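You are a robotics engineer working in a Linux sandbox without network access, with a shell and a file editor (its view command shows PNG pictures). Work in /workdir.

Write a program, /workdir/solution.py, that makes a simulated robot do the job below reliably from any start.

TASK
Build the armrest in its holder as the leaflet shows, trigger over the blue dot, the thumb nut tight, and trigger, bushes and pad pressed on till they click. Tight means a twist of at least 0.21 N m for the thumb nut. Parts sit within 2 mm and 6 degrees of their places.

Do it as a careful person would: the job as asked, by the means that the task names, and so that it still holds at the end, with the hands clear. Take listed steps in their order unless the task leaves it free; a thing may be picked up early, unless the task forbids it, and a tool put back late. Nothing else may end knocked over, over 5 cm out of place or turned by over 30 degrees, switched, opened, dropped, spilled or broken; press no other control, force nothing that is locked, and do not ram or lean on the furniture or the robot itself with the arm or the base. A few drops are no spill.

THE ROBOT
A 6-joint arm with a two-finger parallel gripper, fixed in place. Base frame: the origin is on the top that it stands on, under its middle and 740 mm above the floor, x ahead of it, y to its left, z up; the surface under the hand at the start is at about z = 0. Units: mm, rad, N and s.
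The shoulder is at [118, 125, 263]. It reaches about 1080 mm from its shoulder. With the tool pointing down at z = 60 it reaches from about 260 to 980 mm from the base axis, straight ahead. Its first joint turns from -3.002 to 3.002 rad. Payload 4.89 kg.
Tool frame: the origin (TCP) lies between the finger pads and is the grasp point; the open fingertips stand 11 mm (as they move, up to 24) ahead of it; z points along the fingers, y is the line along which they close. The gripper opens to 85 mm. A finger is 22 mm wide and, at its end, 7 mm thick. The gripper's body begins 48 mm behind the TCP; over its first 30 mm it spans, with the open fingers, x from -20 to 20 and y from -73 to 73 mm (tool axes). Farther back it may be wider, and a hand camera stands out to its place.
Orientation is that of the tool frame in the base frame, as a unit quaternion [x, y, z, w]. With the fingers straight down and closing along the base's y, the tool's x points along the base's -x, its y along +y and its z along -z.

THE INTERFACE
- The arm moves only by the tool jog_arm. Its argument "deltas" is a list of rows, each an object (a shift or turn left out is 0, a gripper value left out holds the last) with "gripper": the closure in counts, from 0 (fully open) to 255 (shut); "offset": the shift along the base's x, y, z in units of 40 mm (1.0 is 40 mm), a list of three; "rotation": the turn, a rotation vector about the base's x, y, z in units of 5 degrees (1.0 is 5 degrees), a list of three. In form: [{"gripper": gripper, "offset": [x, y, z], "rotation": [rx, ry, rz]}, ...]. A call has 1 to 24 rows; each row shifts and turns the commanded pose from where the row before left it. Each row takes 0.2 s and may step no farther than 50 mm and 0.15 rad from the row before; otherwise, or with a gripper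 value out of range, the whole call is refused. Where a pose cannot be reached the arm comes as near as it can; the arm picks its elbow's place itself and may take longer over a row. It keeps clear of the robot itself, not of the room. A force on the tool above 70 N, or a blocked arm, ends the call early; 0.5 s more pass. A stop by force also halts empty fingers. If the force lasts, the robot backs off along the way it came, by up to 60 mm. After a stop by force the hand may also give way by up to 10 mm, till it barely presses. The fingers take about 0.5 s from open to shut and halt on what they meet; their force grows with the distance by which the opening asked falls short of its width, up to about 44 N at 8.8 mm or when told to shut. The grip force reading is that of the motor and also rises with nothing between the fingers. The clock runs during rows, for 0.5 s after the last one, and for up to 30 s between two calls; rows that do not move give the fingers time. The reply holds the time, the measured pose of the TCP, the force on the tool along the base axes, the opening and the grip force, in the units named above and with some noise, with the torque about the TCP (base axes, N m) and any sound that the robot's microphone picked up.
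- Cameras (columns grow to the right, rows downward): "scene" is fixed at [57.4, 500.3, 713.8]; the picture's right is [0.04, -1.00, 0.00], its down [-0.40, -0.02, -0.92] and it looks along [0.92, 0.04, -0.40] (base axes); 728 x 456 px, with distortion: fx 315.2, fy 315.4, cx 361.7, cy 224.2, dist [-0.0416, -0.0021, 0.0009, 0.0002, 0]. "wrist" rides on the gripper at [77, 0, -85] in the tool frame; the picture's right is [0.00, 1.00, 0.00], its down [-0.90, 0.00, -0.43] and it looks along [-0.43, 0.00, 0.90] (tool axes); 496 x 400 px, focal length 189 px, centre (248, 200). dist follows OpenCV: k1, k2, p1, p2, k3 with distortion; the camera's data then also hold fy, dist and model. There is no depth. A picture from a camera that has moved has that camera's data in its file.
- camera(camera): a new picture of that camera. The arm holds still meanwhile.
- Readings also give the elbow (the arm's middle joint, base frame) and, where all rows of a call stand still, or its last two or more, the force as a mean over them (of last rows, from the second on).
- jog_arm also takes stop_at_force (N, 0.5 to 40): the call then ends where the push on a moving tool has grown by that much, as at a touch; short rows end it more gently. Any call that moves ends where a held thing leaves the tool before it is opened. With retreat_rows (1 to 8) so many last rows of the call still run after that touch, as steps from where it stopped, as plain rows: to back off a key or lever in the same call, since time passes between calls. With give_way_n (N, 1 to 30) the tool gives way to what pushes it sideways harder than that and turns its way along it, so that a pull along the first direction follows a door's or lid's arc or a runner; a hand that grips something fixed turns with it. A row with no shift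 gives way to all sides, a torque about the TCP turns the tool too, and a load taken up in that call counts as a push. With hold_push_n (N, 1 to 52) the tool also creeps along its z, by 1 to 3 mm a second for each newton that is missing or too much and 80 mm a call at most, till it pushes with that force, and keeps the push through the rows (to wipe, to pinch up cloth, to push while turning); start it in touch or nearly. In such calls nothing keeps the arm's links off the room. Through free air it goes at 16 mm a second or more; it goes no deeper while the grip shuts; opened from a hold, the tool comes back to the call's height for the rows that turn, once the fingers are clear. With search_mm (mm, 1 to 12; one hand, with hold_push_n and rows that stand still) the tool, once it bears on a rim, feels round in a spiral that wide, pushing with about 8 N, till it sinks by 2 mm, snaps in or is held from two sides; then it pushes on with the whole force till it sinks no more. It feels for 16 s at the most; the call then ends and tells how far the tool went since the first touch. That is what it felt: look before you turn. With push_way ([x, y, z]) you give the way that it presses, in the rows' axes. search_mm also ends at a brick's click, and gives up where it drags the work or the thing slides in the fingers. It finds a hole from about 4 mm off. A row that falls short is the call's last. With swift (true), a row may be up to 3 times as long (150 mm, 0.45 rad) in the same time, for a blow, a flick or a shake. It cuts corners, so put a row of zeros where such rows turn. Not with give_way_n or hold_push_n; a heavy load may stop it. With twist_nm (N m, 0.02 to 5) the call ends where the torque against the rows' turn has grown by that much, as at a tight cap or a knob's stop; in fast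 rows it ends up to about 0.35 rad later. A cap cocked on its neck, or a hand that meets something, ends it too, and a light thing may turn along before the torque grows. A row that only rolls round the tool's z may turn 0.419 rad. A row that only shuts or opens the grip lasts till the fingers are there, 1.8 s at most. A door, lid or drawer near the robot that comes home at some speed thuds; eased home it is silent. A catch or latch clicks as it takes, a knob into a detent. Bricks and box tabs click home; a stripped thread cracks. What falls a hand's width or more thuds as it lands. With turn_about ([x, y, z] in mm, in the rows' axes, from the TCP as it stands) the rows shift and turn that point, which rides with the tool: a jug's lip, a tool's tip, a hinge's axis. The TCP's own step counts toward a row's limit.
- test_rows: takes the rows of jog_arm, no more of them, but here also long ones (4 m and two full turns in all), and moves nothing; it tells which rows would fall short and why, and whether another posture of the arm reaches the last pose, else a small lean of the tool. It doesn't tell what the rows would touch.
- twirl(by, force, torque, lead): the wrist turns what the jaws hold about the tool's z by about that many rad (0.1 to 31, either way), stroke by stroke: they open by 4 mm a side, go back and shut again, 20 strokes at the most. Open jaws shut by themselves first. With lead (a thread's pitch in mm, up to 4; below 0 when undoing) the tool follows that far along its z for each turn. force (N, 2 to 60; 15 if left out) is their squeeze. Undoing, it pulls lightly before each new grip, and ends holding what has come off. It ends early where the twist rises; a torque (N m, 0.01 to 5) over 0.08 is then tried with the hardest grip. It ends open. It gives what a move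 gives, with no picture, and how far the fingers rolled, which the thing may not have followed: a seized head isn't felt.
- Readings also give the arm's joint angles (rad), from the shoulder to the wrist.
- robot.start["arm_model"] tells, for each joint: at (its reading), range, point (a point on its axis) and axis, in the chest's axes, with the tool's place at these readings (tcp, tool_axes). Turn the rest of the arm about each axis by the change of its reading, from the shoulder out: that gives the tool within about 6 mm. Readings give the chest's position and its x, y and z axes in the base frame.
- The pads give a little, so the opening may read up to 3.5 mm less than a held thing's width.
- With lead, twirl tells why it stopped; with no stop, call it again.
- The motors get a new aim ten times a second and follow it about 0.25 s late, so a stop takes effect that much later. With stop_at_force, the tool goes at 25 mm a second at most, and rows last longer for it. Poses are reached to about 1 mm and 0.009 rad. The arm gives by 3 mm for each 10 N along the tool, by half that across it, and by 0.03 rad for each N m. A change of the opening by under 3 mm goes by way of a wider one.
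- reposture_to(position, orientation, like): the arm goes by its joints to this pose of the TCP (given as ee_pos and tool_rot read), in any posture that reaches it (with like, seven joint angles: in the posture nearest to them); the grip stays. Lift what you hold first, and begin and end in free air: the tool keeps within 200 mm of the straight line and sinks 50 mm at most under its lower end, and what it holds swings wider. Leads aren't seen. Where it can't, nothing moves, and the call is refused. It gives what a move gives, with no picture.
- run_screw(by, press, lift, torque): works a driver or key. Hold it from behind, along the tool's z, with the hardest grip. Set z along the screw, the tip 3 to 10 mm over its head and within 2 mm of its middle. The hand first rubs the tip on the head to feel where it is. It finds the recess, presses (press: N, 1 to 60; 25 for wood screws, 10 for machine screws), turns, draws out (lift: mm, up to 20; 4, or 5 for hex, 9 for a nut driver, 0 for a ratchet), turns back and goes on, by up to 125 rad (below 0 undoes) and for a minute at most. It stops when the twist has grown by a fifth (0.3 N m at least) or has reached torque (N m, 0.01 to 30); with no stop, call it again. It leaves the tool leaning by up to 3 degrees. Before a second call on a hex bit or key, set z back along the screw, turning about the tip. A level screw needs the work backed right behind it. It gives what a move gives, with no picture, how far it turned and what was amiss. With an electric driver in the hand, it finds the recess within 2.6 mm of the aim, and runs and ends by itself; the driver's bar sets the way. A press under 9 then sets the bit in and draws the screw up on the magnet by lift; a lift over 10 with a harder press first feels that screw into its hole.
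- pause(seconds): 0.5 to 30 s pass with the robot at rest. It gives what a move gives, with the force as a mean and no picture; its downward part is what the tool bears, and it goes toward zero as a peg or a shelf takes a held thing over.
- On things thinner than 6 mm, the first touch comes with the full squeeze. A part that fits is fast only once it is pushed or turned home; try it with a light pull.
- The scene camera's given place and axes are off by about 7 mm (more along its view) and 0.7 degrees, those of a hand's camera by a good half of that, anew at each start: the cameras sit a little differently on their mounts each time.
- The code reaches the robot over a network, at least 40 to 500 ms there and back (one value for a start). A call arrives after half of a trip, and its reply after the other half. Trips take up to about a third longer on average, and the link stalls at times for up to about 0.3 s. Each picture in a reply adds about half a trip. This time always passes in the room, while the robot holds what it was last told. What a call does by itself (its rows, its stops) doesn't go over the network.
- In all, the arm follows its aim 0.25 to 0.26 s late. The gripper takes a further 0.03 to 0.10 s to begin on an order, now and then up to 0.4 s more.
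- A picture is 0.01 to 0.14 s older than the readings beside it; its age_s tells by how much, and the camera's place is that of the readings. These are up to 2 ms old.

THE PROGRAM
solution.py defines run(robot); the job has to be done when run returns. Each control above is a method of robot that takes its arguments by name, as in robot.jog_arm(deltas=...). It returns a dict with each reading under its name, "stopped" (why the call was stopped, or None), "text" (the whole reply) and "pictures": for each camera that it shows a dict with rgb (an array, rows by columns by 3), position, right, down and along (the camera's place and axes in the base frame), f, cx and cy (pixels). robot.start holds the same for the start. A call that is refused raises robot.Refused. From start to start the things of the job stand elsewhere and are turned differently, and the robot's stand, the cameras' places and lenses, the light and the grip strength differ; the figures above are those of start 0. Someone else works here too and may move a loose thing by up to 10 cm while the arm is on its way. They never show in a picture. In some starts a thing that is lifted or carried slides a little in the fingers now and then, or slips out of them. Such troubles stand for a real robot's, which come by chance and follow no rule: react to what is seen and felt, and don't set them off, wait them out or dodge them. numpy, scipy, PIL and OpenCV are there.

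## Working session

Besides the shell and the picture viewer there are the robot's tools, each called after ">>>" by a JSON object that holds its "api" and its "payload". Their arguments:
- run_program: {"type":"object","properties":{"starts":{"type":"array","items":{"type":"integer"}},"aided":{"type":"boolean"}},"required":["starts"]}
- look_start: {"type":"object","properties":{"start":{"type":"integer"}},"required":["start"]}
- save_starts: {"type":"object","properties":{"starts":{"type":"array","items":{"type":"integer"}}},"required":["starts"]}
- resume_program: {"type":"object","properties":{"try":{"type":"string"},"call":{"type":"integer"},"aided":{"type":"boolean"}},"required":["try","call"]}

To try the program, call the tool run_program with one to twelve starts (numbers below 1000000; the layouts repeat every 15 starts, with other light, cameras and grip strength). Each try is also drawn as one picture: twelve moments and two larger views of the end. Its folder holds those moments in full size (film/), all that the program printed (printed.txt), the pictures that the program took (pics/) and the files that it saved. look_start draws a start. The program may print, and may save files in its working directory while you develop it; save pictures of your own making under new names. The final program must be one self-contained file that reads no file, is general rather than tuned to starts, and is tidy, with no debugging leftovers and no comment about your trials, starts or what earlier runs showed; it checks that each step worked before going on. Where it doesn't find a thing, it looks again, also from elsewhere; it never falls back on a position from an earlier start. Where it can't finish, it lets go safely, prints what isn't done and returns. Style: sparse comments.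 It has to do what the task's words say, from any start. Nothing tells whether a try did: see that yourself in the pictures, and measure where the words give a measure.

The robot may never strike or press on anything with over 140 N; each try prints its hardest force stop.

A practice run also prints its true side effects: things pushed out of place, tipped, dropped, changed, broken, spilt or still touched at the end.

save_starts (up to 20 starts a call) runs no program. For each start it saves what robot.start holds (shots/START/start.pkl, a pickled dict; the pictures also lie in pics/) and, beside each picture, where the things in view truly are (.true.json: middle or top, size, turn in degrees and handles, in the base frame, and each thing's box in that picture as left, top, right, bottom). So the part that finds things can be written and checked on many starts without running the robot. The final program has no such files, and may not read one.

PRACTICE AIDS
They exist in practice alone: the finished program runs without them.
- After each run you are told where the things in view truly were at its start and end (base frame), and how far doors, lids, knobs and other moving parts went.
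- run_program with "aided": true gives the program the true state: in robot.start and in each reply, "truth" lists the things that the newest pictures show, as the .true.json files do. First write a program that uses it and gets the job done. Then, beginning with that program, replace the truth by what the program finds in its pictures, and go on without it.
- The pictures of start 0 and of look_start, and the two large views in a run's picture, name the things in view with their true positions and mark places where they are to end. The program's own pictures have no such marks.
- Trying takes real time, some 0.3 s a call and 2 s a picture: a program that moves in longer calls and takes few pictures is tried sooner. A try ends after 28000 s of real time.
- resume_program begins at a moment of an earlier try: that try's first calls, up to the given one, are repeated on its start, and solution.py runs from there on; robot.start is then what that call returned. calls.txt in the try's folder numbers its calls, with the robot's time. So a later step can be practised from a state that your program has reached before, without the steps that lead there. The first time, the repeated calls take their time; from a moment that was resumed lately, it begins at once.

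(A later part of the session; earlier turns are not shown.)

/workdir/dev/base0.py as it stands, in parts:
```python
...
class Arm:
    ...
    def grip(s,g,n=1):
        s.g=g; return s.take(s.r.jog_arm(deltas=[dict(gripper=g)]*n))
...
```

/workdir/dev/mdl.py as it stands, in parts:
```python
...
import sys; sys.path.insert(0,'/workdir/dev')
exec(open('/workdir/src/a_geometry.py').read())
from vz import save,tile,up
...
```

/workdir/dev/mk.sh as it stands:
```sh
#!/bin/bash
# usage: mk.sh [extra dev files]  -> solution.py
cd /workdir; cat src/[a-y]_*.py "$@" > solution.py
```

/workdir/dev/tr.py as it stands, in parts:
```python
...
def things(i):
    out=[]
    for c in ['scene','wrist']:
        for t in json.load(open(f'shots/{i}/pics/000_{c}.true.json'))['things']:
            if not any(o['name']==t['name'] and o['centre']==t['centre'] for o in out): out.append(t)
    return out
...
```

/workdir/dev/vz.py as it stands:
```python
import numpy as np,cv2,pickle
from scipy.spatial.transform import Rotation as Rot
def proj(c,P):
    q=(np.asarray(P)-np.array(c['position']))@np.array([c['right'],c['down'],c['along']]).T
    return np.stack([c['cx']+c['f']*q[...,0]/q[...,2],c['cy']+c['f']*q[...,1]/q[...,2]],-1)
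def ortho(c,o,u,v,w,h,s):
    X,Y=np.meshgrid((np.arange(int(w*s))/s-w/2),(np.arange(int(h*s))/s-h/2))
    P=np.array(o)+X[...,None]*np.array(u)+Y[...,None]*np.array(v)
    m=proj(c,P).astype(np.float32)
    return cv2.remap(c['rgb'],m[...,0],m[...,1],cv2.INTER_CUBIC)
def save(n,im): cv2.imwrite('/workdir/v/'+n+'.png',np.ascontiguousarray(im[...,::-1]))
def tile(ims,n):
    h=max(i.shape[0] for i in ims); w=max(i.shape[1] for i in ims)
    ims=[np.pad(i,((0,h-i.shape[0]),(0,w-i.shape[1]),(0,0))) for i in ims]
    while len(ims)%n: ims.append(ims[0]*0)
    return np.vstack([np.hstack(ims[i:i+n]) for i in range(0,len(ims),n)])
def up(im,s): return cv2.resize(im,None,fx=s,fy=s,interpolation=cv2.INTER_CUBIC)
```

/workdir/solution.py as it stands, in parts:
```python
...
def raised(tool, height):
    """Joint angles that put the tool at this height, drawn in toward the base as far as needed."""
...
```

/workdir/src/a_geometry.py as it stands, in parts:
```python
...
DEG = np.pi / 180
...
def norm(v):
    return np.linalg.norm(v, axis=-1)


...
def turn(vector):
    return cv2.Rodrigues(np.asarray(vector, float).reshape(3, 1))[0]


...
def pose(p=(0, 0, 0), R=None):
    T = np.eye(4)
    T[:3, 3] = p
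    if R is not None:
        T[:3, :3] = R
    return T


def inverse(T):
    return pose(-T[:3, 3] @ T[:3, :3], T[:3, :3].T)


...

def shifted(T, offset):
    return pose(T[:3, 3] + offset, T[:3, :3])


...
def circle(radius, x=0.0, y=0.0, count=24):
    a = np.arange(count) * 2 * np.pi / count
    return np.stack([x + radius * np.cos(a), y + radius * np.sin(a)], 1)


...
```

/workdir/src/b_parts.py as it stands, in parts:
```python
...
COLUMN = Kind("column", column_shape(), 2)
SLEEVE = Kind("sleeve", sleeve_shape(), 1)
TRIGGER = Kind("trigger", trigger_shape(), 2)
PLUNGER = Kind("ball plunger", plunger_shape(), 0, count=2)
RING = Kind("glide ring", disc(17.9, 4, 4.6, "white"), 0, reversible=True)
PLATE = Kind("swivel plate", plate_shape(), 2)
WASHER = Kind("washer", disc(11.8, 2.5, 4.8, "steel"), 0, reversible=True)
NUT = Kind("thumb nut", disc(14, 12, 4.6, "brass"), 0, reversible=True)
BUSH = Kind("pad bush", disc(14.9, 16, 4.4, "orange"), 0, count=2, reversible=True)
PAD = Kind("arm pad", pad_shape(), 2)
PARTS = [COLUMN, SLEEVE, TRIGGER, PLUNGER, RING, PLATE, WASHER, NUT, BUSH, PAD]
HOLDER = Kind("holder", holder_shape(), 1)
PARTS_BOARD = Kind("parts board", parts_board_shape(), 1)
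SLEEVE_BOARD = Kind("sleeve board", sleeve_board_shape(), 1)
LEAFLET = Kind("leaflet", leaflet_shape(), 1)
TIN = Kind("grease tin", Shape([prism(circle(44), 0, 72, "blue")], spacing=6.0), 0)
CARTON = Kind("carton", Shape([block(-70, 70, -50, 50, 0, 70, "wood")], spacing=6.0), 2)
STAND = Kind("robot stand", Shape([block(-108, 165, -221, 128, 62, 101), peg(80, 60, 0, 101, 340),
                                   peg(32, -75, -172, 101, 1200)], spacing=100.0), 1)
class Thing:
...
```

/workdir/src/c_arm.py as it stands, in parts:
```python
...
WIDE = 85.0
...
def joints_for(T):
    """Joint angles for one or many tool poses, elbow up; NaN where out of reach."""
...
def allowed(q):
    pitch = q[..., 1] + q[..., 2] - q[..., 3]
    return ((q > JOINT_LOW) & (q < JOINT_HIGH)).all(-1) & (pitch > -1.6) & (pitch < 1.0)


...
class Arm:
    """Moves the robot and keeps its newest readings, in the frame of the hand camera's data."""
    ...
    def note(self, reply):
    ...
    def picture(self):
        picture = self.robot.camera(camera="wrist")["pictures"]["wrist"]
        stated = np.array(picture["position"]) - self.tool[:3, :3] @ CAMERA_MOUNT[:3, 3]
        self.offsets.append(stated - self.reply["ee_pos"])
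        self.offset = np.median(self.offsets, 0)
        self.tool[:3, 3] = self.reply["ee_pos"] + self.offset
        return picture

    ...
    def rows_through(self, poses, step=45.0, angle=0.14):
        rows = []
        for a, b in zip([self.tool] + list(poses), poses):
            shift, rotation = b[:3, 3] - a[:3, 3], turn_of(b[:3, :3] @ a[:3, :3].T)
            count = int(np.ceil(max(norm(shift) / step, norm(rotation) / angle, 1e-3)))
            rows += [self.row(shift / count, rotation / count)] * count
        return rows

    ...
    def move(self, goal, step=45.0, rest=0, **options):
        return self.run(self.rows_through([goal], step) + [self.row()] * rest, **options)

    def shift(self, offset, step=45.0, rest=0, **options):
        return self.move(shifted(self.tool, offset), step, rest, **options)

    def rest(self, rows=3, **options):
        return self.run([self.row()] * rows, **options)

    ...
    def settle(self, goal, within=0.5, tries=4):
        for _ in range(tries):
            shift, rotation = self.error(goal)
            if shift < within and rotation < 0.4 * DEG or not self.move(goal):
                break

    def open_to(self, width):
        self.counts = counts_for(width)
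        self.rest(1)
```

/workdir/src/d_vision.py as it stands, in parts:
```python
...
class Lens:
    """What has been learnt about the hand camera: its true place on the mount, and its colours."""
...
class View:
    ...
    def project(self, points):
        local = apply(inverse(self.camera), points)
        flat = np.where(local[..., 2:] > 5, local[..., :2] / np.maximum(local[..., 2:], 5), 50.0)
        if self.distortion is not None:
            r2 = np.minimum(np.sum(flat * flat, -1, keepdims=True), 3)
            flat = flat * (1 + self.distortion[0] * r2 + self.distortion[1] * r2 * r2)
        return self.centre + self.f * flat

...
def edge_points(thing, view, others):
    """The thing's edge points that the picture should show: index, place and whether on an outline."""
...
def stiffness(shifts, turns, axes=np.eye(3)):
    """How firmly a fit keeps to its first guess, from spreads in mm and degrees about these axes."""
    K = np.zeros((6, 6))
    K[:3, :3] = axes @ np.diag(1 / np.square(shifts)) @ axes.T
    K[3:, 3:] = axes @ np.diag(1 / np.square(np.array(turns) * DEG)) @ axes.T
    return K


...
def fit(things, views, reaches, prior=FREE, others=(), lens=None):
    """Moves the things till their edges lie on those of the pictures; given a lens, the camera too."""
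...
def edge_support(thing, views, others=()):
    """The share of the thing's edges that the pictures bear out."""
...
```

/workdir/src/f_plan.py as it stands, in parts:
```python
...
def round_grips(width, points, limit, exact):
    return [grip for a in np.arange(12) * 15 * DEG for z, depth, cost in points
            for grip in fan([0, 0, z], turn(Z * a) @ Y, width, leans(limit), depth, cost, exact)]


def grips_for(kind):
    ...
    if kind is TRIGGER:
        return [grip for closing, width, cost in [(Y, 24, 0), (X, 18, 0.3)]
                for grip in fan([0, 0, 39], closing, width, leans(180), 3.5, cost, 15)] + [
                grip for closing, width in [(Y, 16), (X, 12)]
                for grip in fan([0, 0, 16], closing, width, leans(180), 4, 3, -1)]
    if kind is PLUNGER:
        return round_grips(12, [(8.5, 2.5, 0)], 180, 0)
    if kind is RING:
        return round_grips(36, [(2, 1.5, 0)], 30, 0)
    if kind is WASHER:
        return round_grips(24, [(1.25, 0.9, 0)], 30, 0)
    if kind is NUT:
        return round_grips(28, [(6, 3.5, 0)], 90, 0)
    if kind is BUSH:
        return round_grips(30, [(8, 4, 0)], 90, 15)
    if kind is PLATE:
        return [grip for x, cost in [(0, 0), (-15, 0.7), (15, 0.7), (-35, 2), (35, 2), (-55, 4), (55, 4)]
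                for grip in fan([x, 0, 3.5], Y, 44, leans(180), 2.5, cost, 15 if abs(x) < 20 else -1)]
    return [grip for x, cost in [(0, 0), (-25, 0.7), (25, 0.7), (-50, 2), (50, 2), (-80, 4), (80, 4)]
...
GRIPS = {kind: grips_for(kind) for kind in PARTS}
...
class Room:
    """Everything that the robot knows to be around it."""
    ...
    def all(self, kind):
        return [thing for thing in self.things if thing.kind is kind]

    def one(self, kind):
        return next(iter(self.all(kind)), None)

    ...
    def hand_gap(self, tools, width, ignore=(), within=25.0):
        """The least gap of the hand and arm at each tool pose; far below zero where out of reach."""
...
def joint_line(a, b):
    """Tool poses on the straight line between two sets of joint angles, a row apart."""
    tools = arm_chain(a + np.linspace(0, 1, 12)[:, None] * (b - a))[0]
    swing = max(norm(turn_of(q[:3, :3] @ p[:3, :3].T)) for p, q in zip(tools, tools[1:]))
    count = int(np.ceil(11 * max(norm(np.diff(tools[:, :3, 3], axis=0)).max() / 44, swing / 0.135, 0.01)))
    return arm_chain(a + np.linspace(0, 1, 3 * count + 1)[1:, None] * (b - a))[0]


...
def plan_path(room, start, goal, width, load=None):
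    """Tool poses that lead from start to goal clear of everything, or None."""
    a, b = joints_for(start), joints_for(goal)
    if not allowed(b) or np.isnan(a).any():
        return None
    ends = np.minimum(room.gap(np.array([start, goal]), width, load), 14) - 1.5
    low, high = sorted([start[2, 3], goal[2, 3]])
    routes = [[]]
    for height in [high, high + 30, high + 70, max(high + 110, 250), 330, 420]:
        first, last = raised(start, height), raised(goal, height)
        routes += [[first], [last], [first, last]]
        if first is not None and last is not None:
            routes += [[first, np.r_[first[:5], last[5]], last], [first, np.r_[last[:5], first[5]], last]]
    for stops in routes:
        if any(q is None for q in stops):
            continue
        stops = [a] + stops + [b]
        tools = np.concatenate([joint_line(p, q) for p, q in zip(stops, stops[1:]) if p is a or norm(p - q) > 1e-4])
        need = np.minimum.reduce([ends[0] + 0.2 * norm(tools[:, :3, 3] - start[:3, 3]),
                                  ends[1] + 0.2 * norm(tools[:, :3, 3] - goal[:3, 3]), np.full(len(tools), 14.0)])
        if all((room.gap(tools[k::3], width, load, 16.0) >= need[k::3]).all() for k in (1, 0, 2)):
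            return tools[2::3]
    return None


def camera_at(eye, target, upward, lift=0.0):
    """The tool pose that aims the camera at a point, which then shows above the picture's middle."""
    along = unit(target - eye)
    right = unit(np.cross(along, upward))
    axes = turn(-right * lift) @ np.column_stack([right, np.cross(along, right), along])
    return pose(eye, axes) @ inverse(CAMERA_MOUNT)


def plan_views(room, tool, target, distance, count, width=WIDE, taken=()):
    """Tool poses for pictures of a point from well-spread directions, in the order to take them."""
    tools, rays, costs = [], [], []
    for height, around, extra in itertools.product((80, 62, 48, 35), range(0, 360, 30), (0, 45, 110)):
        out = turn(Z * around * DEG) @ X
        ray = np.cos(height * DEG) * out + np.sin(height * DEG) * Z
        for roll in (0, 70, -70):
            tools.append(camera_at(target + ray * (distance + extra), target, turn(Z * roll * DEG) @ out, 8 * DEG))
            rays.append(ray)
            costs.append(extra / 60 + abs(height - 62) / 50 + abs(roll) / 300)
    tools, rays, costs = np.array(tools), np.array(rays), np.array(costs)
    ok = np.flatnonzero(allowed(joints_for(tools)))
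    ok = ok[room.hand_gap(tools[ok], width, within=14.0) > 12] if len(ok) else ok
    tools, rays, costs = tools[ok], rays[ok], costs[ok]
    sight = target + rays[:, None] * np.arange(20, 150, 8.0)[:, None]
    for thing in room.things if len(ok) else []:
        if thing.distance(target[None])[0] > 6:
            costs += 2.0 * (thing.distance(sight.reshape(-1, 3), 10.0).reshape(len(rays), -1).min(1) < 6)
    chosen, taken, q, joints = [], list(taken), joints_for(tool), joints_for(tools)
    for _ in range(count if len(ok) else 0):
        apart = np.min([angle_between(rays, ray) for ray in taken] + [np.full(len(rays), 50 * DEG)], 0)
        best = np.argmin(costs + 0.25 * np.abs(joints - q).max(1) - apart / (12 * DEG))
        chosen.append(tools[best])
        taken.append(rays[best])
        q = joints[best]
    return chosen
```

View /workdir/v/a.png

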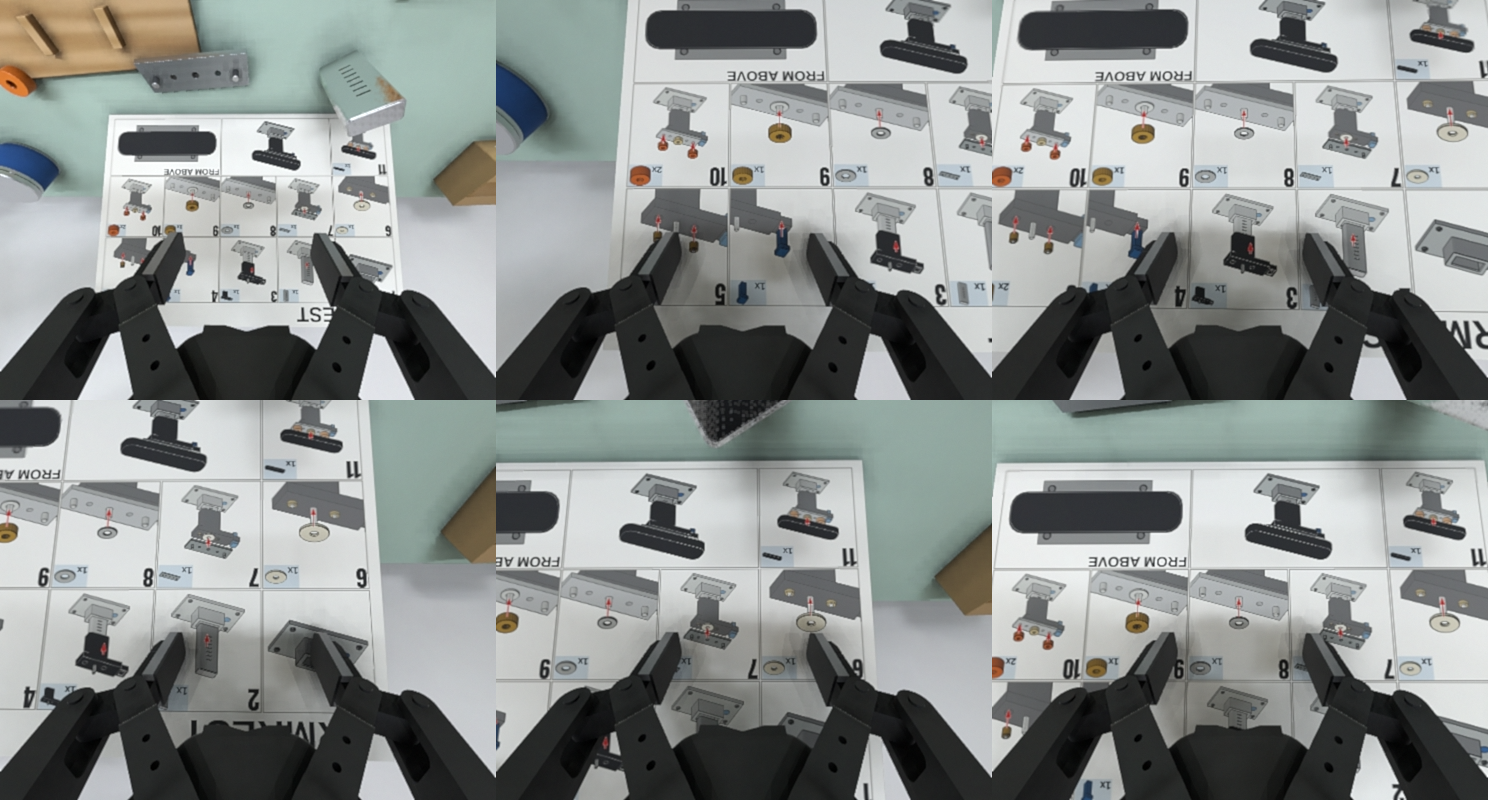

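```bash
cd /workdir; python3 - <<'E'
import re
s=open('src/f_plan.py').read()
old=s[s.index("        stops = [a] + stops + [b]\n"):s.index("def camera_at")]
new='''        stops = [a] + stops + [b]
        legs = [joint_line(p, q) for p, q in zip(stops, stops[1:]) if p is a or norm(p - q) > 1e-4]
        tools = np.concatenate(legs)
        need = np.minimum.reduce([ends[0] + 0.2 * norm(tools[:, :3, 3] - start[:3, 3]),
                                  ends[1] + 0.2 * norm(tools[:, :3, 3] - goal[:3, 3]), np.full(len(tools), 14.0)])
        if all((room.gap(tools[k::3], width, load, 16.0) >= need[k::3]).all() for k in (1, 0, 2)):
            return [tool for leg in legs for tool in [*leg[2::3], leg[-1]]][:-1]
    return None


'''
s=s.replace(old,new)
s=s.replace("round_grips(36, [(2, 1.5, 0)], 30, 0)","round_grips(36, [(2, 3.5, 0), (2, 1.2, 2)], 30, 0)")
s=s.replace("round_grips(24, [(1.25, 0.9, 0)], 30, 0)","round_grips(24, [(1.25, 3, 0), (1.25, 0.7, 2)], 30, 0)")
s+='''

def backed(tools, distance):
    return tools @ pose(-Z * distance)


def discomfort(tools):
    """A cost for tool poses near the ends of the arm's range; infinite beyond them."""
    q = joints_for(tools)
    cost = 3 * np.maximum(0, 0.45 - q[..., 2]) + np.maximum(0, np.abs(q[..., 5]) - 2.2) + 0.15 * np.abs(q[..., 5])
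    return np.where(allowed(q), cost, np.inf)


def grasp_costs(room, thing, tools, width, leave):
    """For grips on a thing as it lies: a cost, and how far to open before and after."""
    cost, opening = np.full(len(tools), np.inf), np.zeros(len(tools))
    base = discomfort(tools) + 0 * np.nan_to_num(discomfort(shifted_all(tools, leave)), posinf=np.nan)
    live = np.flatnonzero(np.isfinite(base))
    if len(live):
        live = live[room.hand_gap(tools[live], width, [thing], 3.0) > 0.3]
    for spare, extra in [(18, 0), (11, 0.5), (6, 2)]:
        wide = min(WIDE, width + spare)
        if not len(live):
            break
        gap = np.min([room.hand_gap(backed(tools[live], back), wide, (), 3.0) for back in (0, 10, 22, 35)], 0)
        beside = room.hand_gap(shifted_all(tools[live], 4 * Z), wide, [thing], 4.0)
        total = np.where(gap > 0.3, base[live] + extra + (4 - beside), np.inf)
        better = total < cost[live]
        cost[live[better]], opening[live[better]] = total[better], wide
        live = live[cost[live] > base[live] + extra + 0.5]
    return cost, opening
'''
open('src/f_plan.py','w').write(s)
E
cat > dev/harness.py <<'E'


# ======== dev harness
import pickle as _pk, time as _tm, os as _os, re as _re, traceback as _tb, io as _io
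_KINDS={k.name:k for k in PARTS+[HOLDER,PARTS_BOARD,SLEEVE_BOARD,LEAFLET,TIN,CARTON,STAND]}
_LOG=[None]
def log(*a):
    if _LOG[0] is None: _LOG[0]=open('log.txt','a')
    with np.printoptions(precision=2,suppress=True,linewidth=200): print(*a,file=_LOG[0],flush=True)
class Logged:
    def __init__(s,robot,n=0):
        s._r=robot; s.start=robot.start; s.Refused=robot.Refused; s.n=n; s.truth=robot.start.get('truth')
    def __getattr__(s,name):
        f=getattr(s._r,name)
        def call(**k):
            o=f(**k); s.n+=1
            if o.get('truth'): s.truth=o['truth']
            if name=='camera': log(f'#{s.n} camera',k['camera']); return o
            d=k.get('deltas'); a={x:(np.round(v,2).tolist() if not isinstance(v,str) else v) for x,v in k.items() if x!='deltas'}
            ds='' if d is None else f"{len(d)}r d={np.round(40*np.sum([r.get('offset',[0,0,0]) for r in d],0),1).tolist()} g{d[-1].get('gripper')}"
            extra=' | '.join(l for l in o['text'].split('\n') if l.strip() and not _re.match(r'\s*(clock|ee_pos|tool_rot|ft_force|torque|width|grasp_force|joint angles|elbow|chest|truth)',l))
            log(f"#{s.n} {name if name!='jog_arm' else ''} {ds} {a or ''} -> t{o.get('clock')} p{o.get('ee_pos')} F{o.get('ft_force')} w{o.get('width')} gf{o.get('grasp_force')} {'STOP '+str(o['stopped']) if o.get('stopped') else ''} {extra[:400]}")
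            return o
        return call
class _P(_pk.Pickler):
    def persistent_id(s,o):
        if isinstance(o,Kind): return 'K'+o.name
        if isinstance(o,Shape):
            for k in _KINDS.values():
                if k.shape is o: return 'S'+k.name
        if isinstance(o,Logged): return 'R'
    def reducer_override(s,o):
        if type(o).__name__ in globals() and type(o) is globals()[type(o).__name__] and hasattr(o,'__dict__') and not isinstance(o,type) and type(o).__module__==Thing.__module__:
            return (dict,([('__cls__',type(o).__name__)],),None,None,iter(o.__dict__.items()))
        return NotImplemented
def _revive(o,memo):
    if id(o) in memo: return memo[id(o)]
    if isinstance(o,dict) and '__cls__' in o:
        r=object.__new__(globals()[o['__cls__']]); memo[id(o)]=r
        for k,v in o.items():
            if k!='__cls__': setattr(r,k,_revive(v,memo))
        return r
    if isinstance(o,list):
        r=[]; memo[id(o)]=r; r+=[_revive(v,memo) for v in o]; return r
    if isinstance(o,tuple): return tuple(_revive(v,memo) for v in o)
    if isinstance(o,dict): return {k:_revive(v,memo) for k,v in o.items()}
    return o
def dump(o,name):
    with open(name,'wb') as f: _P(f).dump(o)
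def undump(name,robot=None):
    class U(_pk.Unpickler):
        def persistent_load(s,i): return robot if i=='R' else _KINDS[i[1:]] if i[0]=='K' else _KINDS[i[1:]].shape
    raw=U(open(name,'rb')).load()
    return _revive(raw,{})
def checkpoint(w,tag):
    n=w.arm.robot.n; r=w.arm.reply; w.arm.reply={k:v for k,v in r.items() if k!='pictures'}
    dump(w,f'ck_{n}.pkl'); log(f'==== checkpoint {tag} after call {n}  cpu {_tm.process_time():.0f}')
def restore(path,robot):
    n=int(_re.search(r'ck_(\d+)',path).group(1)); L=Logged(robot,n); w=undump(path,L)
    if 'ee_pos' in robot.start: w.arm.note(robot.start)
    return w
def pp(T):
    return f"{np.round(T[:3,3],2).tolist()} up{np.round(np.degrees(T[:2,2]),1).tolist()}{'+' if T[2,2]>0 else '-'} yaw{np.degrees(np.arctan2(T[1,0],T[0,0])):.1f}"
def overlay(things,views,name,others=(),scale=3,half=70):
    ims=[]
    for v in views:
        c=v.project(things[0].middle); r=int(max(half/2,things[0].shape.radius*v.f/norm(v.eye-things[0].middle)*1.2+8)); sc=400/(2*r)
        M=np.array([[sc,0,200-sc*c[0]],[0,sc,200-sc*c[1]]]); im=cv2.warpAffine(v.rgb,M,(400,400),flags=cv2.INTER_CUBIC)
        for t in things:
            _,P,_o=edge_points(t,v,others)
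            for p in (v.project(P) if len(P) else []): cv2.circle(im,tuple(np.round((p*sc+M[:,2])*8).astype(int)),6,(255,0,0) if t is things[0] else (255,255,0),-1,cv2.LINE_AA,3)
        ims.append(im)
    cv2.imwrite(name+'.png',np.hstack(ims)[...,::-1])
E
python3 - <<'E'
s=open('/workdir/src/a_geometry.py').read()
s=s.replace('''def shifted(T, offset):
    return pose(T[:3, 3] + offset, T[:3, :3])
''','''def shifted(T, offset):
    return pose(offset) @ T
''')
open('/workdir/src/a_geometry.py','w').write(s)
s=open('/workdir/src/f_plan.py').read()
s=s.replace("    base = discomfort(tools) + 0 * np.nan_to_num(discomfort(shifted_all(tools, leave)), posinf=np.nan)\n","    base = np.maximum.reduce([discomfort(t) for t in (tools, shifted(tools, leave), backed(tools, 35))])\n").replace("shifted_all","shifted")
open('/workdir/src/f_plan.py','w').write(s)
E
cat > src/g_skills.py <<'E'


# ---------------------------------------------------------------- handling

class Setback(Exception):
    """A step did not go as planned."""


def variants(kind, T):
    """The poses in which a thing looks the same as in this one."""
    count = {0: 12, 1: 1, 2: 2}[kind.symmetry]
    return [T @ pose(R=turn(Z * 2 * np.pi * k / count)) for k in range(count)]


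class Plan:
    """A grip on a thing, the openings before and after, and the pose that the thing is to get."""

    def __init__(self, grip, opening, goal, release):
        self.grip, self.opening, self.goal, self.release = grip, opening, goal, release


def plan_move(room, thing, grips, goals, rise):
    """The best grip that can take the thing and bring it down on one of the goals, or None."""
    best, least, here = None, np.inf, thing.pose
    for width in sorted({grip.width for grip in grips}):
        group = [grip for grip in grips if grip.width == width]
        local = np.array([grip.pose for grip in group])
        reachable = np.any([np.isfinite(discomfort(goal @ local)) for goal in goals], 0)
        taking, openings = np.full(len(group), np.inf), np.zeros(len(group))
        taking[reachable], openings[reachable] = grasp_costs(room, thing, here @ local[reachable], width, 25 * Z)
        taking += [grip.cost for grip in group]
        for goal in goals:
            live = np.flatnonzero(taking < least)
            thing.pose = goal
            giving, releases = grasp_costs(room, thing, goal @ local[live], width, rise * Z)
            thing.pose = here
            total = taking[live] + giving
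            if len(live) and total.min() < least:
                k = total.argmin()
                least, best = total[k], Plan(group[live[k]], openings[live[k]], goal, releases[k])
    return best


class Worker:
    def __init__(self, robot):
        self.robot, self.arm = robot, Arm(robot)
        self.room, self.lens = Room(), Lens()
        self.load = None

    def go(self, goal):
        path = plan_path(self.room, self.arm.tool, goal, self.arm.width, self.load)
        if path is None:
            raise Setback("no clear way for the arm")
        if not self.arm.run(self.arm.rows_through(path)):
            raise Setback("the arm was stopped on its way: " + self.arm.stopped)

    def look(self):
        return View(self.arm.picture(), self.lens, self.arm.width)

    def look_around(self, target, distance, count):
        views = []
        for tool in plan_views(self.room, self.arm.tool, target, distance, count, self.arm.width):
            self.go(tool)
            views.append(self.look())
        return views

    def study(self, thing, count=2):
        views = self.look_around(thing.middle, 115 + 0.6 * thing.shape.radius, count)
        fit([thing], views, (5, 4, 3, 2), others=self.room.things)
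        return views

    def take(self, thing, plan):
        arm, tool = self.arm, thing.pose @ plan.grip.pose
        arm.open_to(plan.opening)
        self.go(backed(tool, 35))
        arm.move(backed(tool, 8), step=12, stop_at_force=6)
        arm.settle(backed(tool, 8), 1.0)
        arm.move(tool, step=4, stop_at_force=6)
        arm.settle(tool)
        arm.open_to(0)
        arm.rest(2)
        self.load = thing, inverse(arm.tool) @ thing.pose

    def check_load(self):
        thing, held = self.load
        view = self.look()
        thing.pose = view.tool @ held
        fit([thing], [view], (5, 3, 2), stiffness([3, 0.5, 0.4], [0.5, 2, 1], view.tool[:3, :3]))
        self.load = thing, inverse(view.tool) @ thing.pose
        return view
E
cat > dev/p1.py <<'E'

def Tz(x,y,z,yaw): return pose([x,y,z],turn(Z*yaw*DEG))
def start7(w):
    L=[(HOLDER,Tz(510.5,-240.1,0,0)),(COLUMN,Tz(819.2,-277,12,-148.3)),(SLEEVE,Tz(681.5,-410.9,0,-24)),(TRIGGER,Tz(398.6,-197.2,0,15)),
    (PLUNGER,Tz(530.4,-364.6,0,0)),(PLUNGER,Tz(217,-379,12,0)),(RING,Tz(170,-260,24,0)),(PLATE,Tz(428.8,-397.8,0,108)),(WASHER,Tz(350.7,-335,24,0)),
    (NUT,Tz(594.5,-312.1,0,0)),(BUSH,Tz(418.5,-256.1,0,0)),(BUSH,Tz(314,-227,12,0)),(PAD,pose([818.7,-120.7,6.6],turn(np.array([-8.6,.7,46.6])*DEG))),
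    (PARTS_BOARD,Tz(260.1,-340.1,0,180)),(SLEEVE_BOARD,Tz(809.8,-265.7,0,-176.8)),(LEAFLET,Tz(386,-597,0,-178))]
    w.room.things=[Thing(k,T) for k,T in L]
    w.room.walls=np.array([[0,1,0,720.]])
    w.lens.correction=pose([-2,.26,-5],turn(Z*.08*DEG))
def fetch(w,t,goal,rise,tag):
    before=t.pose.copy(); views=w.study(t); log(tag,'study',pp(before),'->',pp(t.pose),'support',edge_support(t,views,w.room.things)); overlay([t],views,tag+'_study',w.room.things)
    t0=_tm.time(); plan=plan_move(w.room,t,[g for g in GRIPS[t.kind] if g.exact],variants(t.kind,goal),rise); log('plan',_tm.time()-t0,pp(plan.grip.pose),plan.opening,plan.release)
    w.take(t,plan); log('held',pp(w.load[1])); v0=w.check_load(); log('held seen',pp(w.load[1])); overlay([t],[v0],tag+'_held0')
    w.arm.shift(Z*25,step=10)
    w.go(shifted(plan.goal,Z*rise)@inverse(w.load[1]))
    v=w.check_load(); log('held seen',pp(w.load[1])); overlay([t],[v],tag+'_held1')
    w.arm.settle(shifted(plan.goal,Z*rise)@inverse(w.load[1]),0.3,6)
    return plan
def where(w,H): 
    T=inverse(H)@w.arm.tool@w.load[1]; log('part in holder frame',pp(T)); return T
def letgo(w,plan,up=35):
    a=w.arm; a.shift(-0*Z+np.clip(a.force[2]/2.8,0,20)*Z) if a.force[2]>3 else None
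    t=w.load[0]; t.pose=a.tool@w.load[1]; a.open_to(plan.release); w.load=None; a.move(backed(a.tool,up),step=12)
E
cat > dev/t1.py <<'E'
def run(robot):
    w=Worker(Logged(robot)); start7(w); R=w.room; a=w.arm
    H=R.one(HOLDER); views=w.study(H,3); log('holder',pp(H.pose),edge_support(H,views,R.things)); overlay([H],views,'holder',R.things)
    c=R.one(COLUMN); plan=fetch(w,c,H.pose@pose([0,0,8]),37,'column'); checkpoint(w,'column hover')
    a.shift(-Z*45,step=5,stop_at_force=6); where(w,H.pose)
    a.rest(4,hold_push_n=15,search_mm=4); where(w,H.pose)
    letgo(w,plan); checkpoint(w,'column in')
    views=w.study(c,3); log('column',pp(inverse(H.pose)@c.pose)); overlay([c],views,'column_in',R.things)
    s=R.one(SLEEVE); plan=fetch(w,s,H.pose@pose([0,0,56]),80,'sleeve'); checkpoint(w,'sleeve hover')
    a.shift(-Z*95,step=5,stop_at_force=6); where(w,H.pose)
    a.rest(4,hold_push_n=15,search_mm=4); where(w,H.pose)
    letgo(w,plan); checkpoint(w,'sleeve in')
    views=w.study(s,3); log('sleeve',pp(inverse(H.pose)@s.pose)); overlay([s],views,'sleeve_in',R.things)
    a.rest(1); checkpoint(w,'sleeve seen')
E
dev/mk.sh dev/harness.py dev/p1.py dev/t1.py; python3 -c "import solution"
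```

```text
(no output)
```

>>> {"api": "run_program", "payload": {"starts": [7]}}

```text
start 7: the program crashed; ended at 72 s after 36 calls; force stops 0; side effects: none; picture: runs/007_start7/film.png
truly, at the start (base frame, mm): armrest column middle [819.0, -277.0, 72.0], turned -148.0 degrees; armrest sleeve middle [703.0, -420.0, 56.0], turned 156.0 degrees; ball plunger middle [217.0, -379.0, 20.0], turned -62.0 degrees; ball plunger middle [530.0, -364.0, 8.0], turned 13.0 degrees; glide ring middle [170.0, -260.0, 26.0], turned -180.0 degrees; swivel plate middle [428.0, -398.0, 9.0], turned 108.0 degrees; steel washer middle [350.0, -335.0, 25.0], turned -180.0 degrees; height trigger middle [398.0, -197.0, 22.0], turned 15.0 degrees; thumb nut middle [594.0, -312.0, 6.0], turned 109.0 degrees; pad bush middle [418.0, -256.0, 8.0], turned 164.0 degrees; pad bush middle [314.0, -227.0, 20.0], turned 57.0 degrees; soft arm pad middle [818.0, -118.0, 23.0], turned 46.0 degrees; sleeve board middle [809.0, -265.0, 19.0], turned -177.0 degrees
truly, at the end (base frame, mm): armrest column middle [510.0, -240.0, 68.0], turned -180.0 degrees; armrest sleeve middle [703.0, -420.0, 56.0], turned 156.0 degrees; ball plunger middle [217.0, -379.0, 20.0], turned -62.0 degrees; ball plunger middle [530.0, -364.0, 8.0], turned 13.0 degrees; glide ring middle [170.0, -260.0, 26.0], turned -180.0 degrees; swivel plate middle [428.0, -398.0, 9.0], turned 108.0 degrees; steel washer middle [350.0, -335.0, 25.0], turned -180.0 degrees; height trigger middle [398.0, -197.0, 22.0], turned 15.0 degrees; thumb nut middle [594.0, -312.0, 6.0], turned 109.0 degrees; pad bush middle [418.0, -256.0, 8.0], turned 164.0 degrees; pad bush middle [314.0, -227.0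, 20.0], turned 57.0 degrees; soft arm pad middle [818.0, -118.0, 23.0], turned 46.0 degrees; sleeve board middle [809.0, -265.0, 19.0], turned -177.0 degrees; small parts board middle [260.0, -340.0, 15.0], turned -180.0 degrees; leaflet middle [386.0, -597.0, 133.0], turned -178.0 degrees
Traceback (most recent call last):
  File "solution.py", line 1165, in run
    views=w.study(c,3); log('column',pp(inverse(H.pose)@c.pose)); overlay([c],views,'column_in',R.things)
  File "solution.py", line 1038, in study
    views = self.look_around(thing.middle, 115 + 0.6 * thing.shape.radius, count)
  File "solution.py", line 1033, in look_around
    self.go(tool)
    ~~~~~~~^^^^^^
  File "solution.py", line 1023, in go
    raise Setback("no clear way for the arm")
<run_path>.Setback: no clear way for the arm
```

```bash
cd /workdir/runs/007_start7; cat log.txt | cut -c1-420; python3 -c "
import cv2,numpy as np,sys
sys.path.insert(0,'/workdir/dev')
from vz import *
r=lambda n:cv2.imread(n+'.png')[...,::-1]
save('a',np.vstack([np.hstack([r('holder'),0*r('column_held0')]),np.hstack([r('column_study'),r('column_held0'),r('column_held1')])]))"
```

```text
#1  6r d=[-17.6, -157.8, -168.1] g0  -> t2.0 p[524.6, -239.1, 97.5] F[0.3, 0.1, 1.0] w85.2 gf0.1  joints allow a turn about the tool's z of: [3.84, -2.269]
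#2 camera wrist
#3  13r d=[21.4, 30.8, -16.5] g0  -> t5.3 p[545.7, -209.7, 80.2] F[-0.4, 0.3, 1.2] w85.2 gf0.1  joints allow a turn about the tool's z of: [4.887, -1.047]
#4 camera wrist
#5  24r d=[-35.7, -25.0, 17.6] g0  -> t10.8 p[509.5, -234.2, 97.5] F[-0.8, 0.3, -0.1] w85.2 gf0.1  joints allow a turn about the tool's z of: [2.094, -4.014]
#6 camera wrist
holder [510.71, -240.16, -0.16] up[-0.3, 0.3]+ yaw-0.0 0.7179767250310756
#7  14r d=[325.5, -52.1, 40.9] g0  -> t14.5 p[838.2, -287.9, 138.3] F[1.2, 0.2, -0.3] w85.2 gf0.2  joints allow a turn about the tool's z of: [2.967, -2.967]
#8 camera wrist
#9  22r d=[-38.6, 11.2, 0.2] g0  -> t19.7 p[796.1, -274.8, 138.9] F[0.0, 0.3, 0.0] w85.2 gf0.1  joints allow a turn about the tool's z of: [0.349, -5.585]
#10 camera wrist
column study [819.2, -277.0, 12.0] up[0.0, 0.0]+ yaw-148.3 -> [819.3, -276.84, 12.38] up[-0.1, -0.0]+ yaw-148.5 support 0.6832871770494187
plan 0.052939414978027344 [0.0, 0.0, 113.9] up[0.0, 0.0]- yaw-0.0 39.0 39.0
#11  1r d=[0.0, 0.0, 0.0] g138  -> t21.2 p[796.2, -274.8, 138.9] F[-0.4, -0.9, 0.8] w38.9 gf0.3  mean force: [-0.26, 0.03, 0.34] | joints allow a turn about the tool's z of: [0.349, -5.585]
#12  24r d=[32.7, -13.3, 133.5] g138  -> t26.7 p[829.3, -288.3, 270.4] F[0.0, 0.7, 0.6] w38.9 gf0.0  joints allow a turn about the tool's z of: [2.443, -3.491]
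#13  12r d=[-10.4, 11.3, -111.0] g138  -> t29.7 p[818.7, -277.3, 161.9] F[-0.3, 0.6, 0.1] w38.9 gf0.1  joints allow a turn about the tool's z of: [4.014, -1.92]
#14  3r d=[-0.1, 0.6, -27.4] g138 {'stop_at_force': 6} -> t31.4 p[818.6, -276.5, 133.7] F[0.2, 0.5, 0.6] w38.9 gf0.0  joints allow a turn about the tool's z of: [4.014, -1.92]
#15  2r d=[-0.0, -0.2, -7.2] g138 {'stop_at_force': 6} -> t32.3 p[819.5, -276.2, 127.2] F[0.2, -0.3, 0.3] w38.9 gf0.1  joints allow a turn about the tool's z of: [4.014, -1.92]
#16  1r d=[-0.9, -0.5, -0.7] g138  -> t33.1 p[818.6, -277.0, 126.7] F[-0.6, 0.3, -0.9] w38.9 gf0.1  joints allow a turn about the tool's z of: [4.014, -1.92]
#17  1r d=[-0.0, 0.3, -0.2] g138  -> t33.9 p[818.5, -276.8, 126.2] F[-0.1, -0.1, 0.2] w38.9 gf0.0  joints allow a turn about the tool's z of: [4.014, -1.92]
#18  1r d=[0.0, 0.0, 0.0] g255  -> t34.9 p[818.5, -276.7, 126.4] F[-0.2, 0.1, 0.8] w21.0 gf20.3  mean force: [-0.29, 0.14, 0.65] | joints allow a turn about the tool's z of: [4.014, -1.92]
#19  2r d=[0.0, 0.0, 0.0] g255  -> t35.9 p[818.5, -276.7, 126.4] F[-0.6, 0.4, -0.5] w21.0 gf21.3  mean force: [0.18, -0.03, 0.64] | joints allow a turn about the tool's z of: [4.014, -1.92]
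held [-0.38, 0.08, 113.85] up[0.2, -0.1]- yaw0.0
#20 camera wrist
held seen [0.16, 0.54, 114.03] up[0.3, -0.3]- yaw0.2
#21  3r d=[0.0, 0.0, 25.0] g255  -> t37.2 p[819.3, -276.0, 150.7] F[0.4, 0.9, -2.1] w20.9 gf21.1  joints allow a turn about the tool's z of: [4.014, -1.92]
#22  11r d=[-309.0, 36.7, 8.4] g255  -> t40.2 p[508.6, -241.8, 157.0] F[-0.7, 0.3, -1.0] w20.9 gf20.7  joints allow a turn about the tool's z of: [3.665, -2.269]
#23 camera wrist
held seen [1.27, 0.36, 114.04] up[-0.2, -0.2]- yaw0.2
#24  1r d=[1.7, 2.3, 2.1] g255  -> t41.1 p[511.0, -238.7, 159.2] F[-0.7, -0.7, -2.1] w20.9 gf20.8  joints allow a turn about the tool's z of: [3.665, -2.269]
#25  1r d=[-0.7, -0.8, -0.1] g255  -> t41.9 p[510.1, -240.0, 159.0] F[0.0, 1.0, -2.2] w20.9 gf20.7  joints allow a turn about the tool's z of: [3.665, -2.269]
#26  1r d=[0.2, 0.5, 0.1] g255  -> t42.7 p[511.2, -238.7, 159.1] F[-0.6, -0.3, -2.2] w20.9 gf21.1  joints allow a turn about the tool's z of: [3.665, -2.269]
#27  1r d=[-0.9, -0.8, 0.0] g255  -> t43.5 p[510.1, -238.9, 160.0] F[-0.1, 0.5, -2.1] w20.9 gf21.2  joints allow a turn about the tool's z of: [3.665, -2.269]
#28  1r d=[0.2, -0.6, -0.9] g255  -> t44.3 p[509.9, -239.8, 159.5] F[0.1, 0.0, -2.1] w20.9 gf20.6  joints allow a turn about the tool's z of: [3.665, -2.269]
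#29  1r d=[0.4, 0.3, -0.4] g255  -> t45.1 p[510.0, -240.0, 159.3] F[0.0, -0.6, -2.4] w20.9 gf20.7  joints allow a turn about the tool's z of: [3.665, -2.269]
==== checkpoint column hover after call 29  cpu 1
#30  9r d=[0.0, 0.0, -45.0] g255 {'stop_at_force': 6} -> t47.3 p[510.5, -240.1, 130.2] F[1.1, -0.5, -2.4] w20.9 gf20.4 STOP stopped in row 8: the force on the tool changed by as much as was asked; the commanded pose now lies on the row's line, as far along as the tool got joints allow a turn about the tool's z of: [3.665, -2.269] | stopped in row 8: the force on the tool changed by as much as was asked; the commanded
part in holder frame [0.06, -0.03, 16.07] up[0.1, -0.3]+ yaw179.9
#31  4r d=[0.0, 0.0, 0.0] g255 {'hold_push_n': 15, 'search_mm': 4} -> t64.3 p[512.6, -240.2, 128.5] F[-5.3, 0.2, 7.4] w20.9 gf20.5  mean force: [0.03, 0.0, 5.94] | joints allow a turn about the tool's z of: [3.665, -2.269] | the tool went since the first touch: [1.8, -0.1, -1.3]
part in holder frame [1.24, -0.34, 14.37] up[0.5, -0.2]+ yaw179.7
#32  1r d=[0.0, 0.0, 2.6] g255  -> t65.1 p[512.4, -240.1, 128.5] F[-2.8, 0.2, 1.2] w20.9 gf21.1  joints allow a turn about the tool's z of: [3.665, -2.269]
#33  1r d=[0.0, 0.0, 0.0] g138  -> t66.5 p[512.4, -240.0, 128.5] F[0.0, -0.3, -0.4] w39.6 gf0.1  mean force: [-0.07, -0.2, -0.22] | joints allow a turn about the tool's z of: [3.665, -2.269]
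#34  3r d=[-0.1, 0.1, 35.0] g138  -> t67.7 p[514.4, -241.8, 164.1] F[0.0, 0.2, 0.5] w39.6 gf0.1  joints allow a turn about the tool's z of: [3.665, -2.269]
==== checkpoint column in after call 34  cpu 1
#35  17r d=[28.8, 36.0, -39.0] g138  -> t71.8 p[544.7, -205.1, 125.0] F[0.5, -0.8, -0.7] w39.6 gf0.0  joints allow a turn about the tool's z of: [4.887, -1.047]
#36 camera wrist
```

View /workdir/v/a.png

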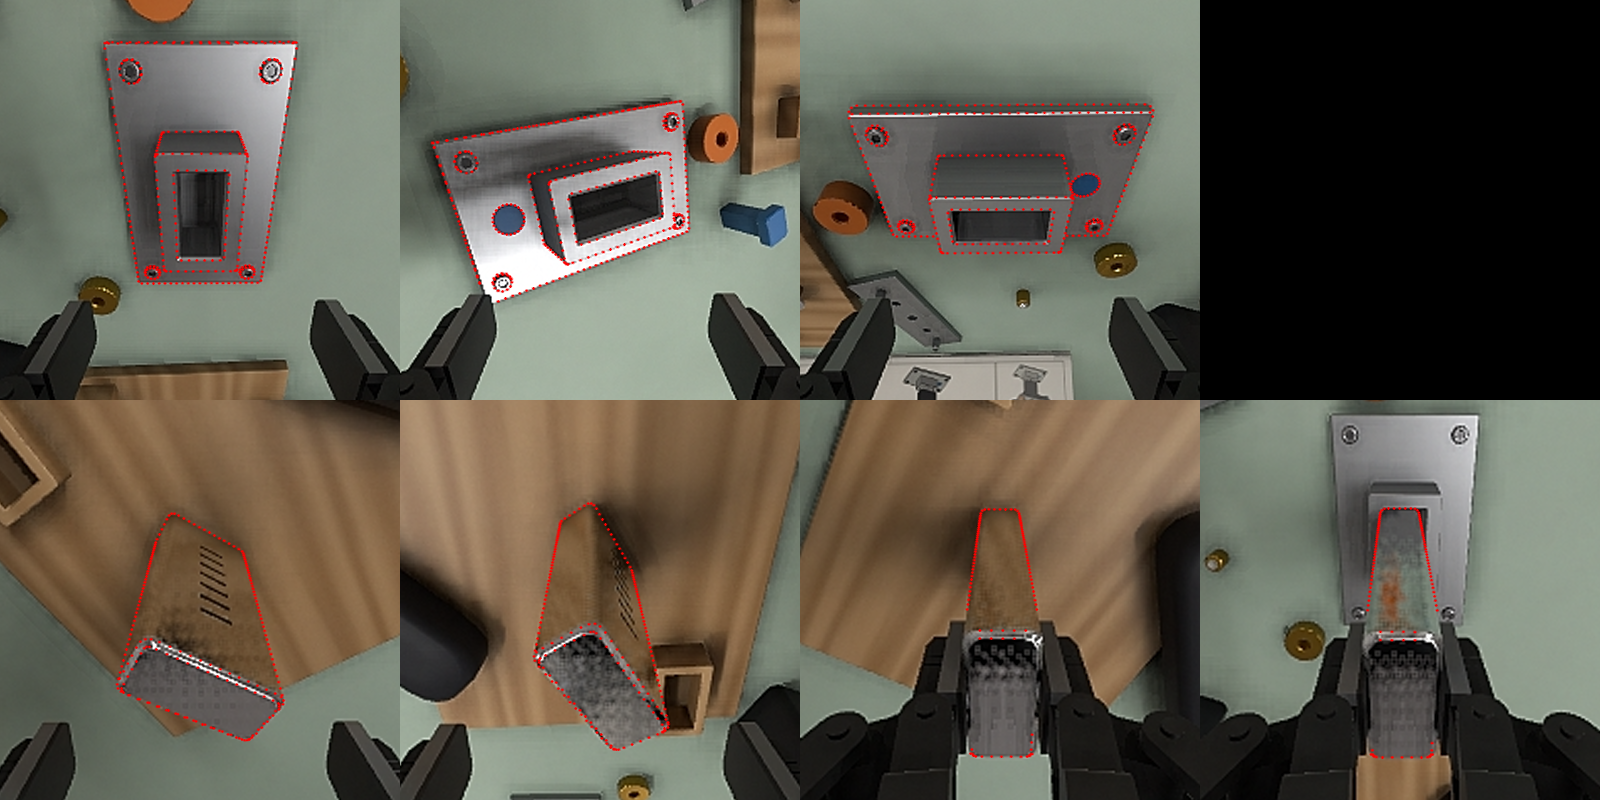

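```bash
cd /workdir; cat > dev/d1.py <<'E'
import sys; sys.path.insert(0,'/workdir')
from solution import *
w=undump('runs/007_start7/ck_34.pkl'); R=w.room; c=R.one(COLUMN)
tools=plan_views(R,w.arm.tool,c.middle,115+.6*c.shape.radius,3,w.arm.width)
print(np.round(joints_for(np.array(tools)),2), R.hand_gap(np.array(tools),39.6))
a,b=tools[:2]
for h in [150,250,330,420]:
    f,l=raised(a,h),raised(b,h); print(h,f,l)
    for p,q in [(joints_for(a),f),(f,l),(l,joints_for(b))]:
        L=joint_line(p,q); print(np.round(R.gap(L,39.6,None,16.0),0))
E
python3 dev/d1.py
cat > dev/t2.py <<'E'
def run(robot):
    w=restore('/workdir/runs/007_start7/ck_29.pkl',robot); R=w.room; a=w.arm; H=R.one(HOLDER)
    a.shift(-Z*20,step=5); where(w,H.pose)
    for i in range(14):
        a.shift(-Z*1.5,rest=3); where(w,H.pose); log(a.torque)
        if a.force[2]>20: break
    v=w.check_load(); log('held seen',pp(w.load[1])); overlay([w.load[0]],[v],'held')
E
dev/mk.sh dev/harness.py dev/p1.py dev/t2.py
```

```text
[[-0.53  0.54  1.73  1.87  1.86 -1.9 ]
 [-0.93  0.26  2.53  3.15  1.23 -2.58]
 [-0.29  0.6   1.9   2.03  2.41 -2.53]] [14.65047522 14.62431003 14.14865379]
150 [-0.525555    0.49877151  1.71101855  1.81780861  1.86189213 -1.8976962 ] [-0.93061372  0.16904055  2.51891594  3.04176301  1.23372908 -2.58105951]
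[15. 15. 16.]
[13. 12. 11. 10.  9.  8.  7.  6.  5.  4.  3.  2.  1.  0. -1. -1. -1.  0.
  1.  2.  3.  4.  6.  8. 10. 12. 16.]
[14. 14. 15.]
250 [-0.525555    0.38078723  1.59685385  1.58565963  1.86189213 -1.8976962 ] [-0.93061372 -0.12863675  2.40735038  2.63252014  1.23372908 -2.58105951]
[14. 16. 16. 16. 16. 16. 16. 16. 16.]
[16. 16. 16. 16. 16. 16. 16. 16. 16. 16. 16. 16. 16. 16. 16. 16. 16. 16.
 16. 16. 16. 16. 16. 16. 16. 16. 16.]
[16. 16. 16. 16. 16. 16. 16. 12. 13. 11. 13. 15.]
330 [-0.525555    0.32315874  1.46245491  1.3936322   1.86189213 -1.8976962 ] [-0.93061372 -0.26957388  2.26938301  2.35361564  1.23372908 -2.58105951]
[13. 15. 16. 16. 16. 16. 16. 16. 16. 16. 16. 16. 16. 16. 16.]
[16. 16. 16. 16. 16. 16. 16. 16. 16. 16. 16. 16. 16. 16. 16. 16. 16. 16.
 16. 16. 16. 16. 16. 16. 16. 16. 16.]
[16. 16. 16. 16. 16. 16. 16. 16. 16. 16. 16. 16. 14.  8.  9.  9. 11. 15.]
420 [-0.525555    0.30092205  1.2608525   1.16979311  1.86189213 -1.8976962 ] [-0.93061372 -0.34452538  2.07786266  2.08714379  1.23372908 -2.58105951]
[13. 11. 16. 16. 16. 16. 16. 16. 16. 16. 16. 16. 16. 16. 16. 16. 16. 16.
 16. 16. 16. 16. 16. 16.]
[16. 16. 16. 16. 16. 16. 16. 16. 16. 16. 16. 16. 16. 16. 16. 16. 16. 16.
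 16. 16. 16. 16. 16. 16. 16. 16. 16.]
[16. 16. 16. 16. 16. 16. 16. 16. 16. 16. 16. 16. 16. 16. 16. 16. 16. 16.
 16. 16. 13.  6.  4.  6.  7. 10. 15.]
```

>>> {"api": "resume_program", "payload": {"try": "007_start7", "call": 29}}

```text
start 7: the program ran to its end; ended at 66 s after 16 calls; force stops 0; side effects: arm column is still touched; picture: runs/008_start7/film.png
truly, at the start (base frame, mm): armrest column middle [819.0, -277.0, 72.0], turned -148.0 degrees; armrest sleeve middle [703.0, -420.0, 56.0], turned 156.0 degrees; ball plunger middle [217.0, -379.0, 20.0], turned -62.0 degrees; ball plunger middle [530.0, -364.0, 8.0], turned 13.0 degrees; glide ring middle [170.0, -260.0, 26.0], turned -180.0 degrees; swivel plate middle [428.0, -398.0, 9.0], turned 108.0 degrees; steel washer middle [350.0, -335.0, 25.0], turned -180.0 degrees; height trigger middle [398.0, -197.0, 22.0], turned 15.0 degrees; thumb nut middle [594.0, -312.0, 6.0], turned 109.0 degrees; pad bush middle [418.0, -256.0, 8.0], turned 164.0 degrees; pad bush middle [314.0, -227.0, 20.0], turned 57.0 degrees; soft arm pad middle [818.0, -118.0, 23.0], turned 46.0 degrees; sleeve board middle [809.0, -265.0, 19.0], turned -177.0 degrees
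truly, at the end (base frame, mm): armrest column middle [510.0, -240.0, 68.0], turned -180.0 degrees; armrest sleeve middle [703.0, -420.0, 56.0], turned 156.0 degrees; ball plunger middle [217.0, -379.0, 20.0], turned -62.0 degrees; ball plunger middle [530.0, -364.0, 8.0], turned 13.0 degrees; glide ring middle [170.0, -260.0, 26.0], turned -180.0 degrees; swivel plate middle [428.0, -398.0, 9.0], turned 108.0 degrees; steel washer middle [350.0, -335.0, 25.0], turned -180.0 degrees; height trigger middle [398.0, -197.0, 22.0], turned 15.0 degrees; thumb nut middle [594.0, -312.0, 6.0], turned 109.0 degrees; pad bush middle [418.0, -256.0, 8.0], turned 164.0 degrees; pad bush middle [314.0, -227.0, 20.0], turned 57.0 degrees; soft arm pad middle [818.0, -118.0, 23.0], turned 46.0 degrees; small parts board middle [260.0, -340.0, 15.0], turned -180.0 degrees; sleeve board middle [809.0, -265.0, 19.0], turned -177.0 degrees; leaflet middle [386.0, -597.0, 133.0], turned -178.0 degrees
```

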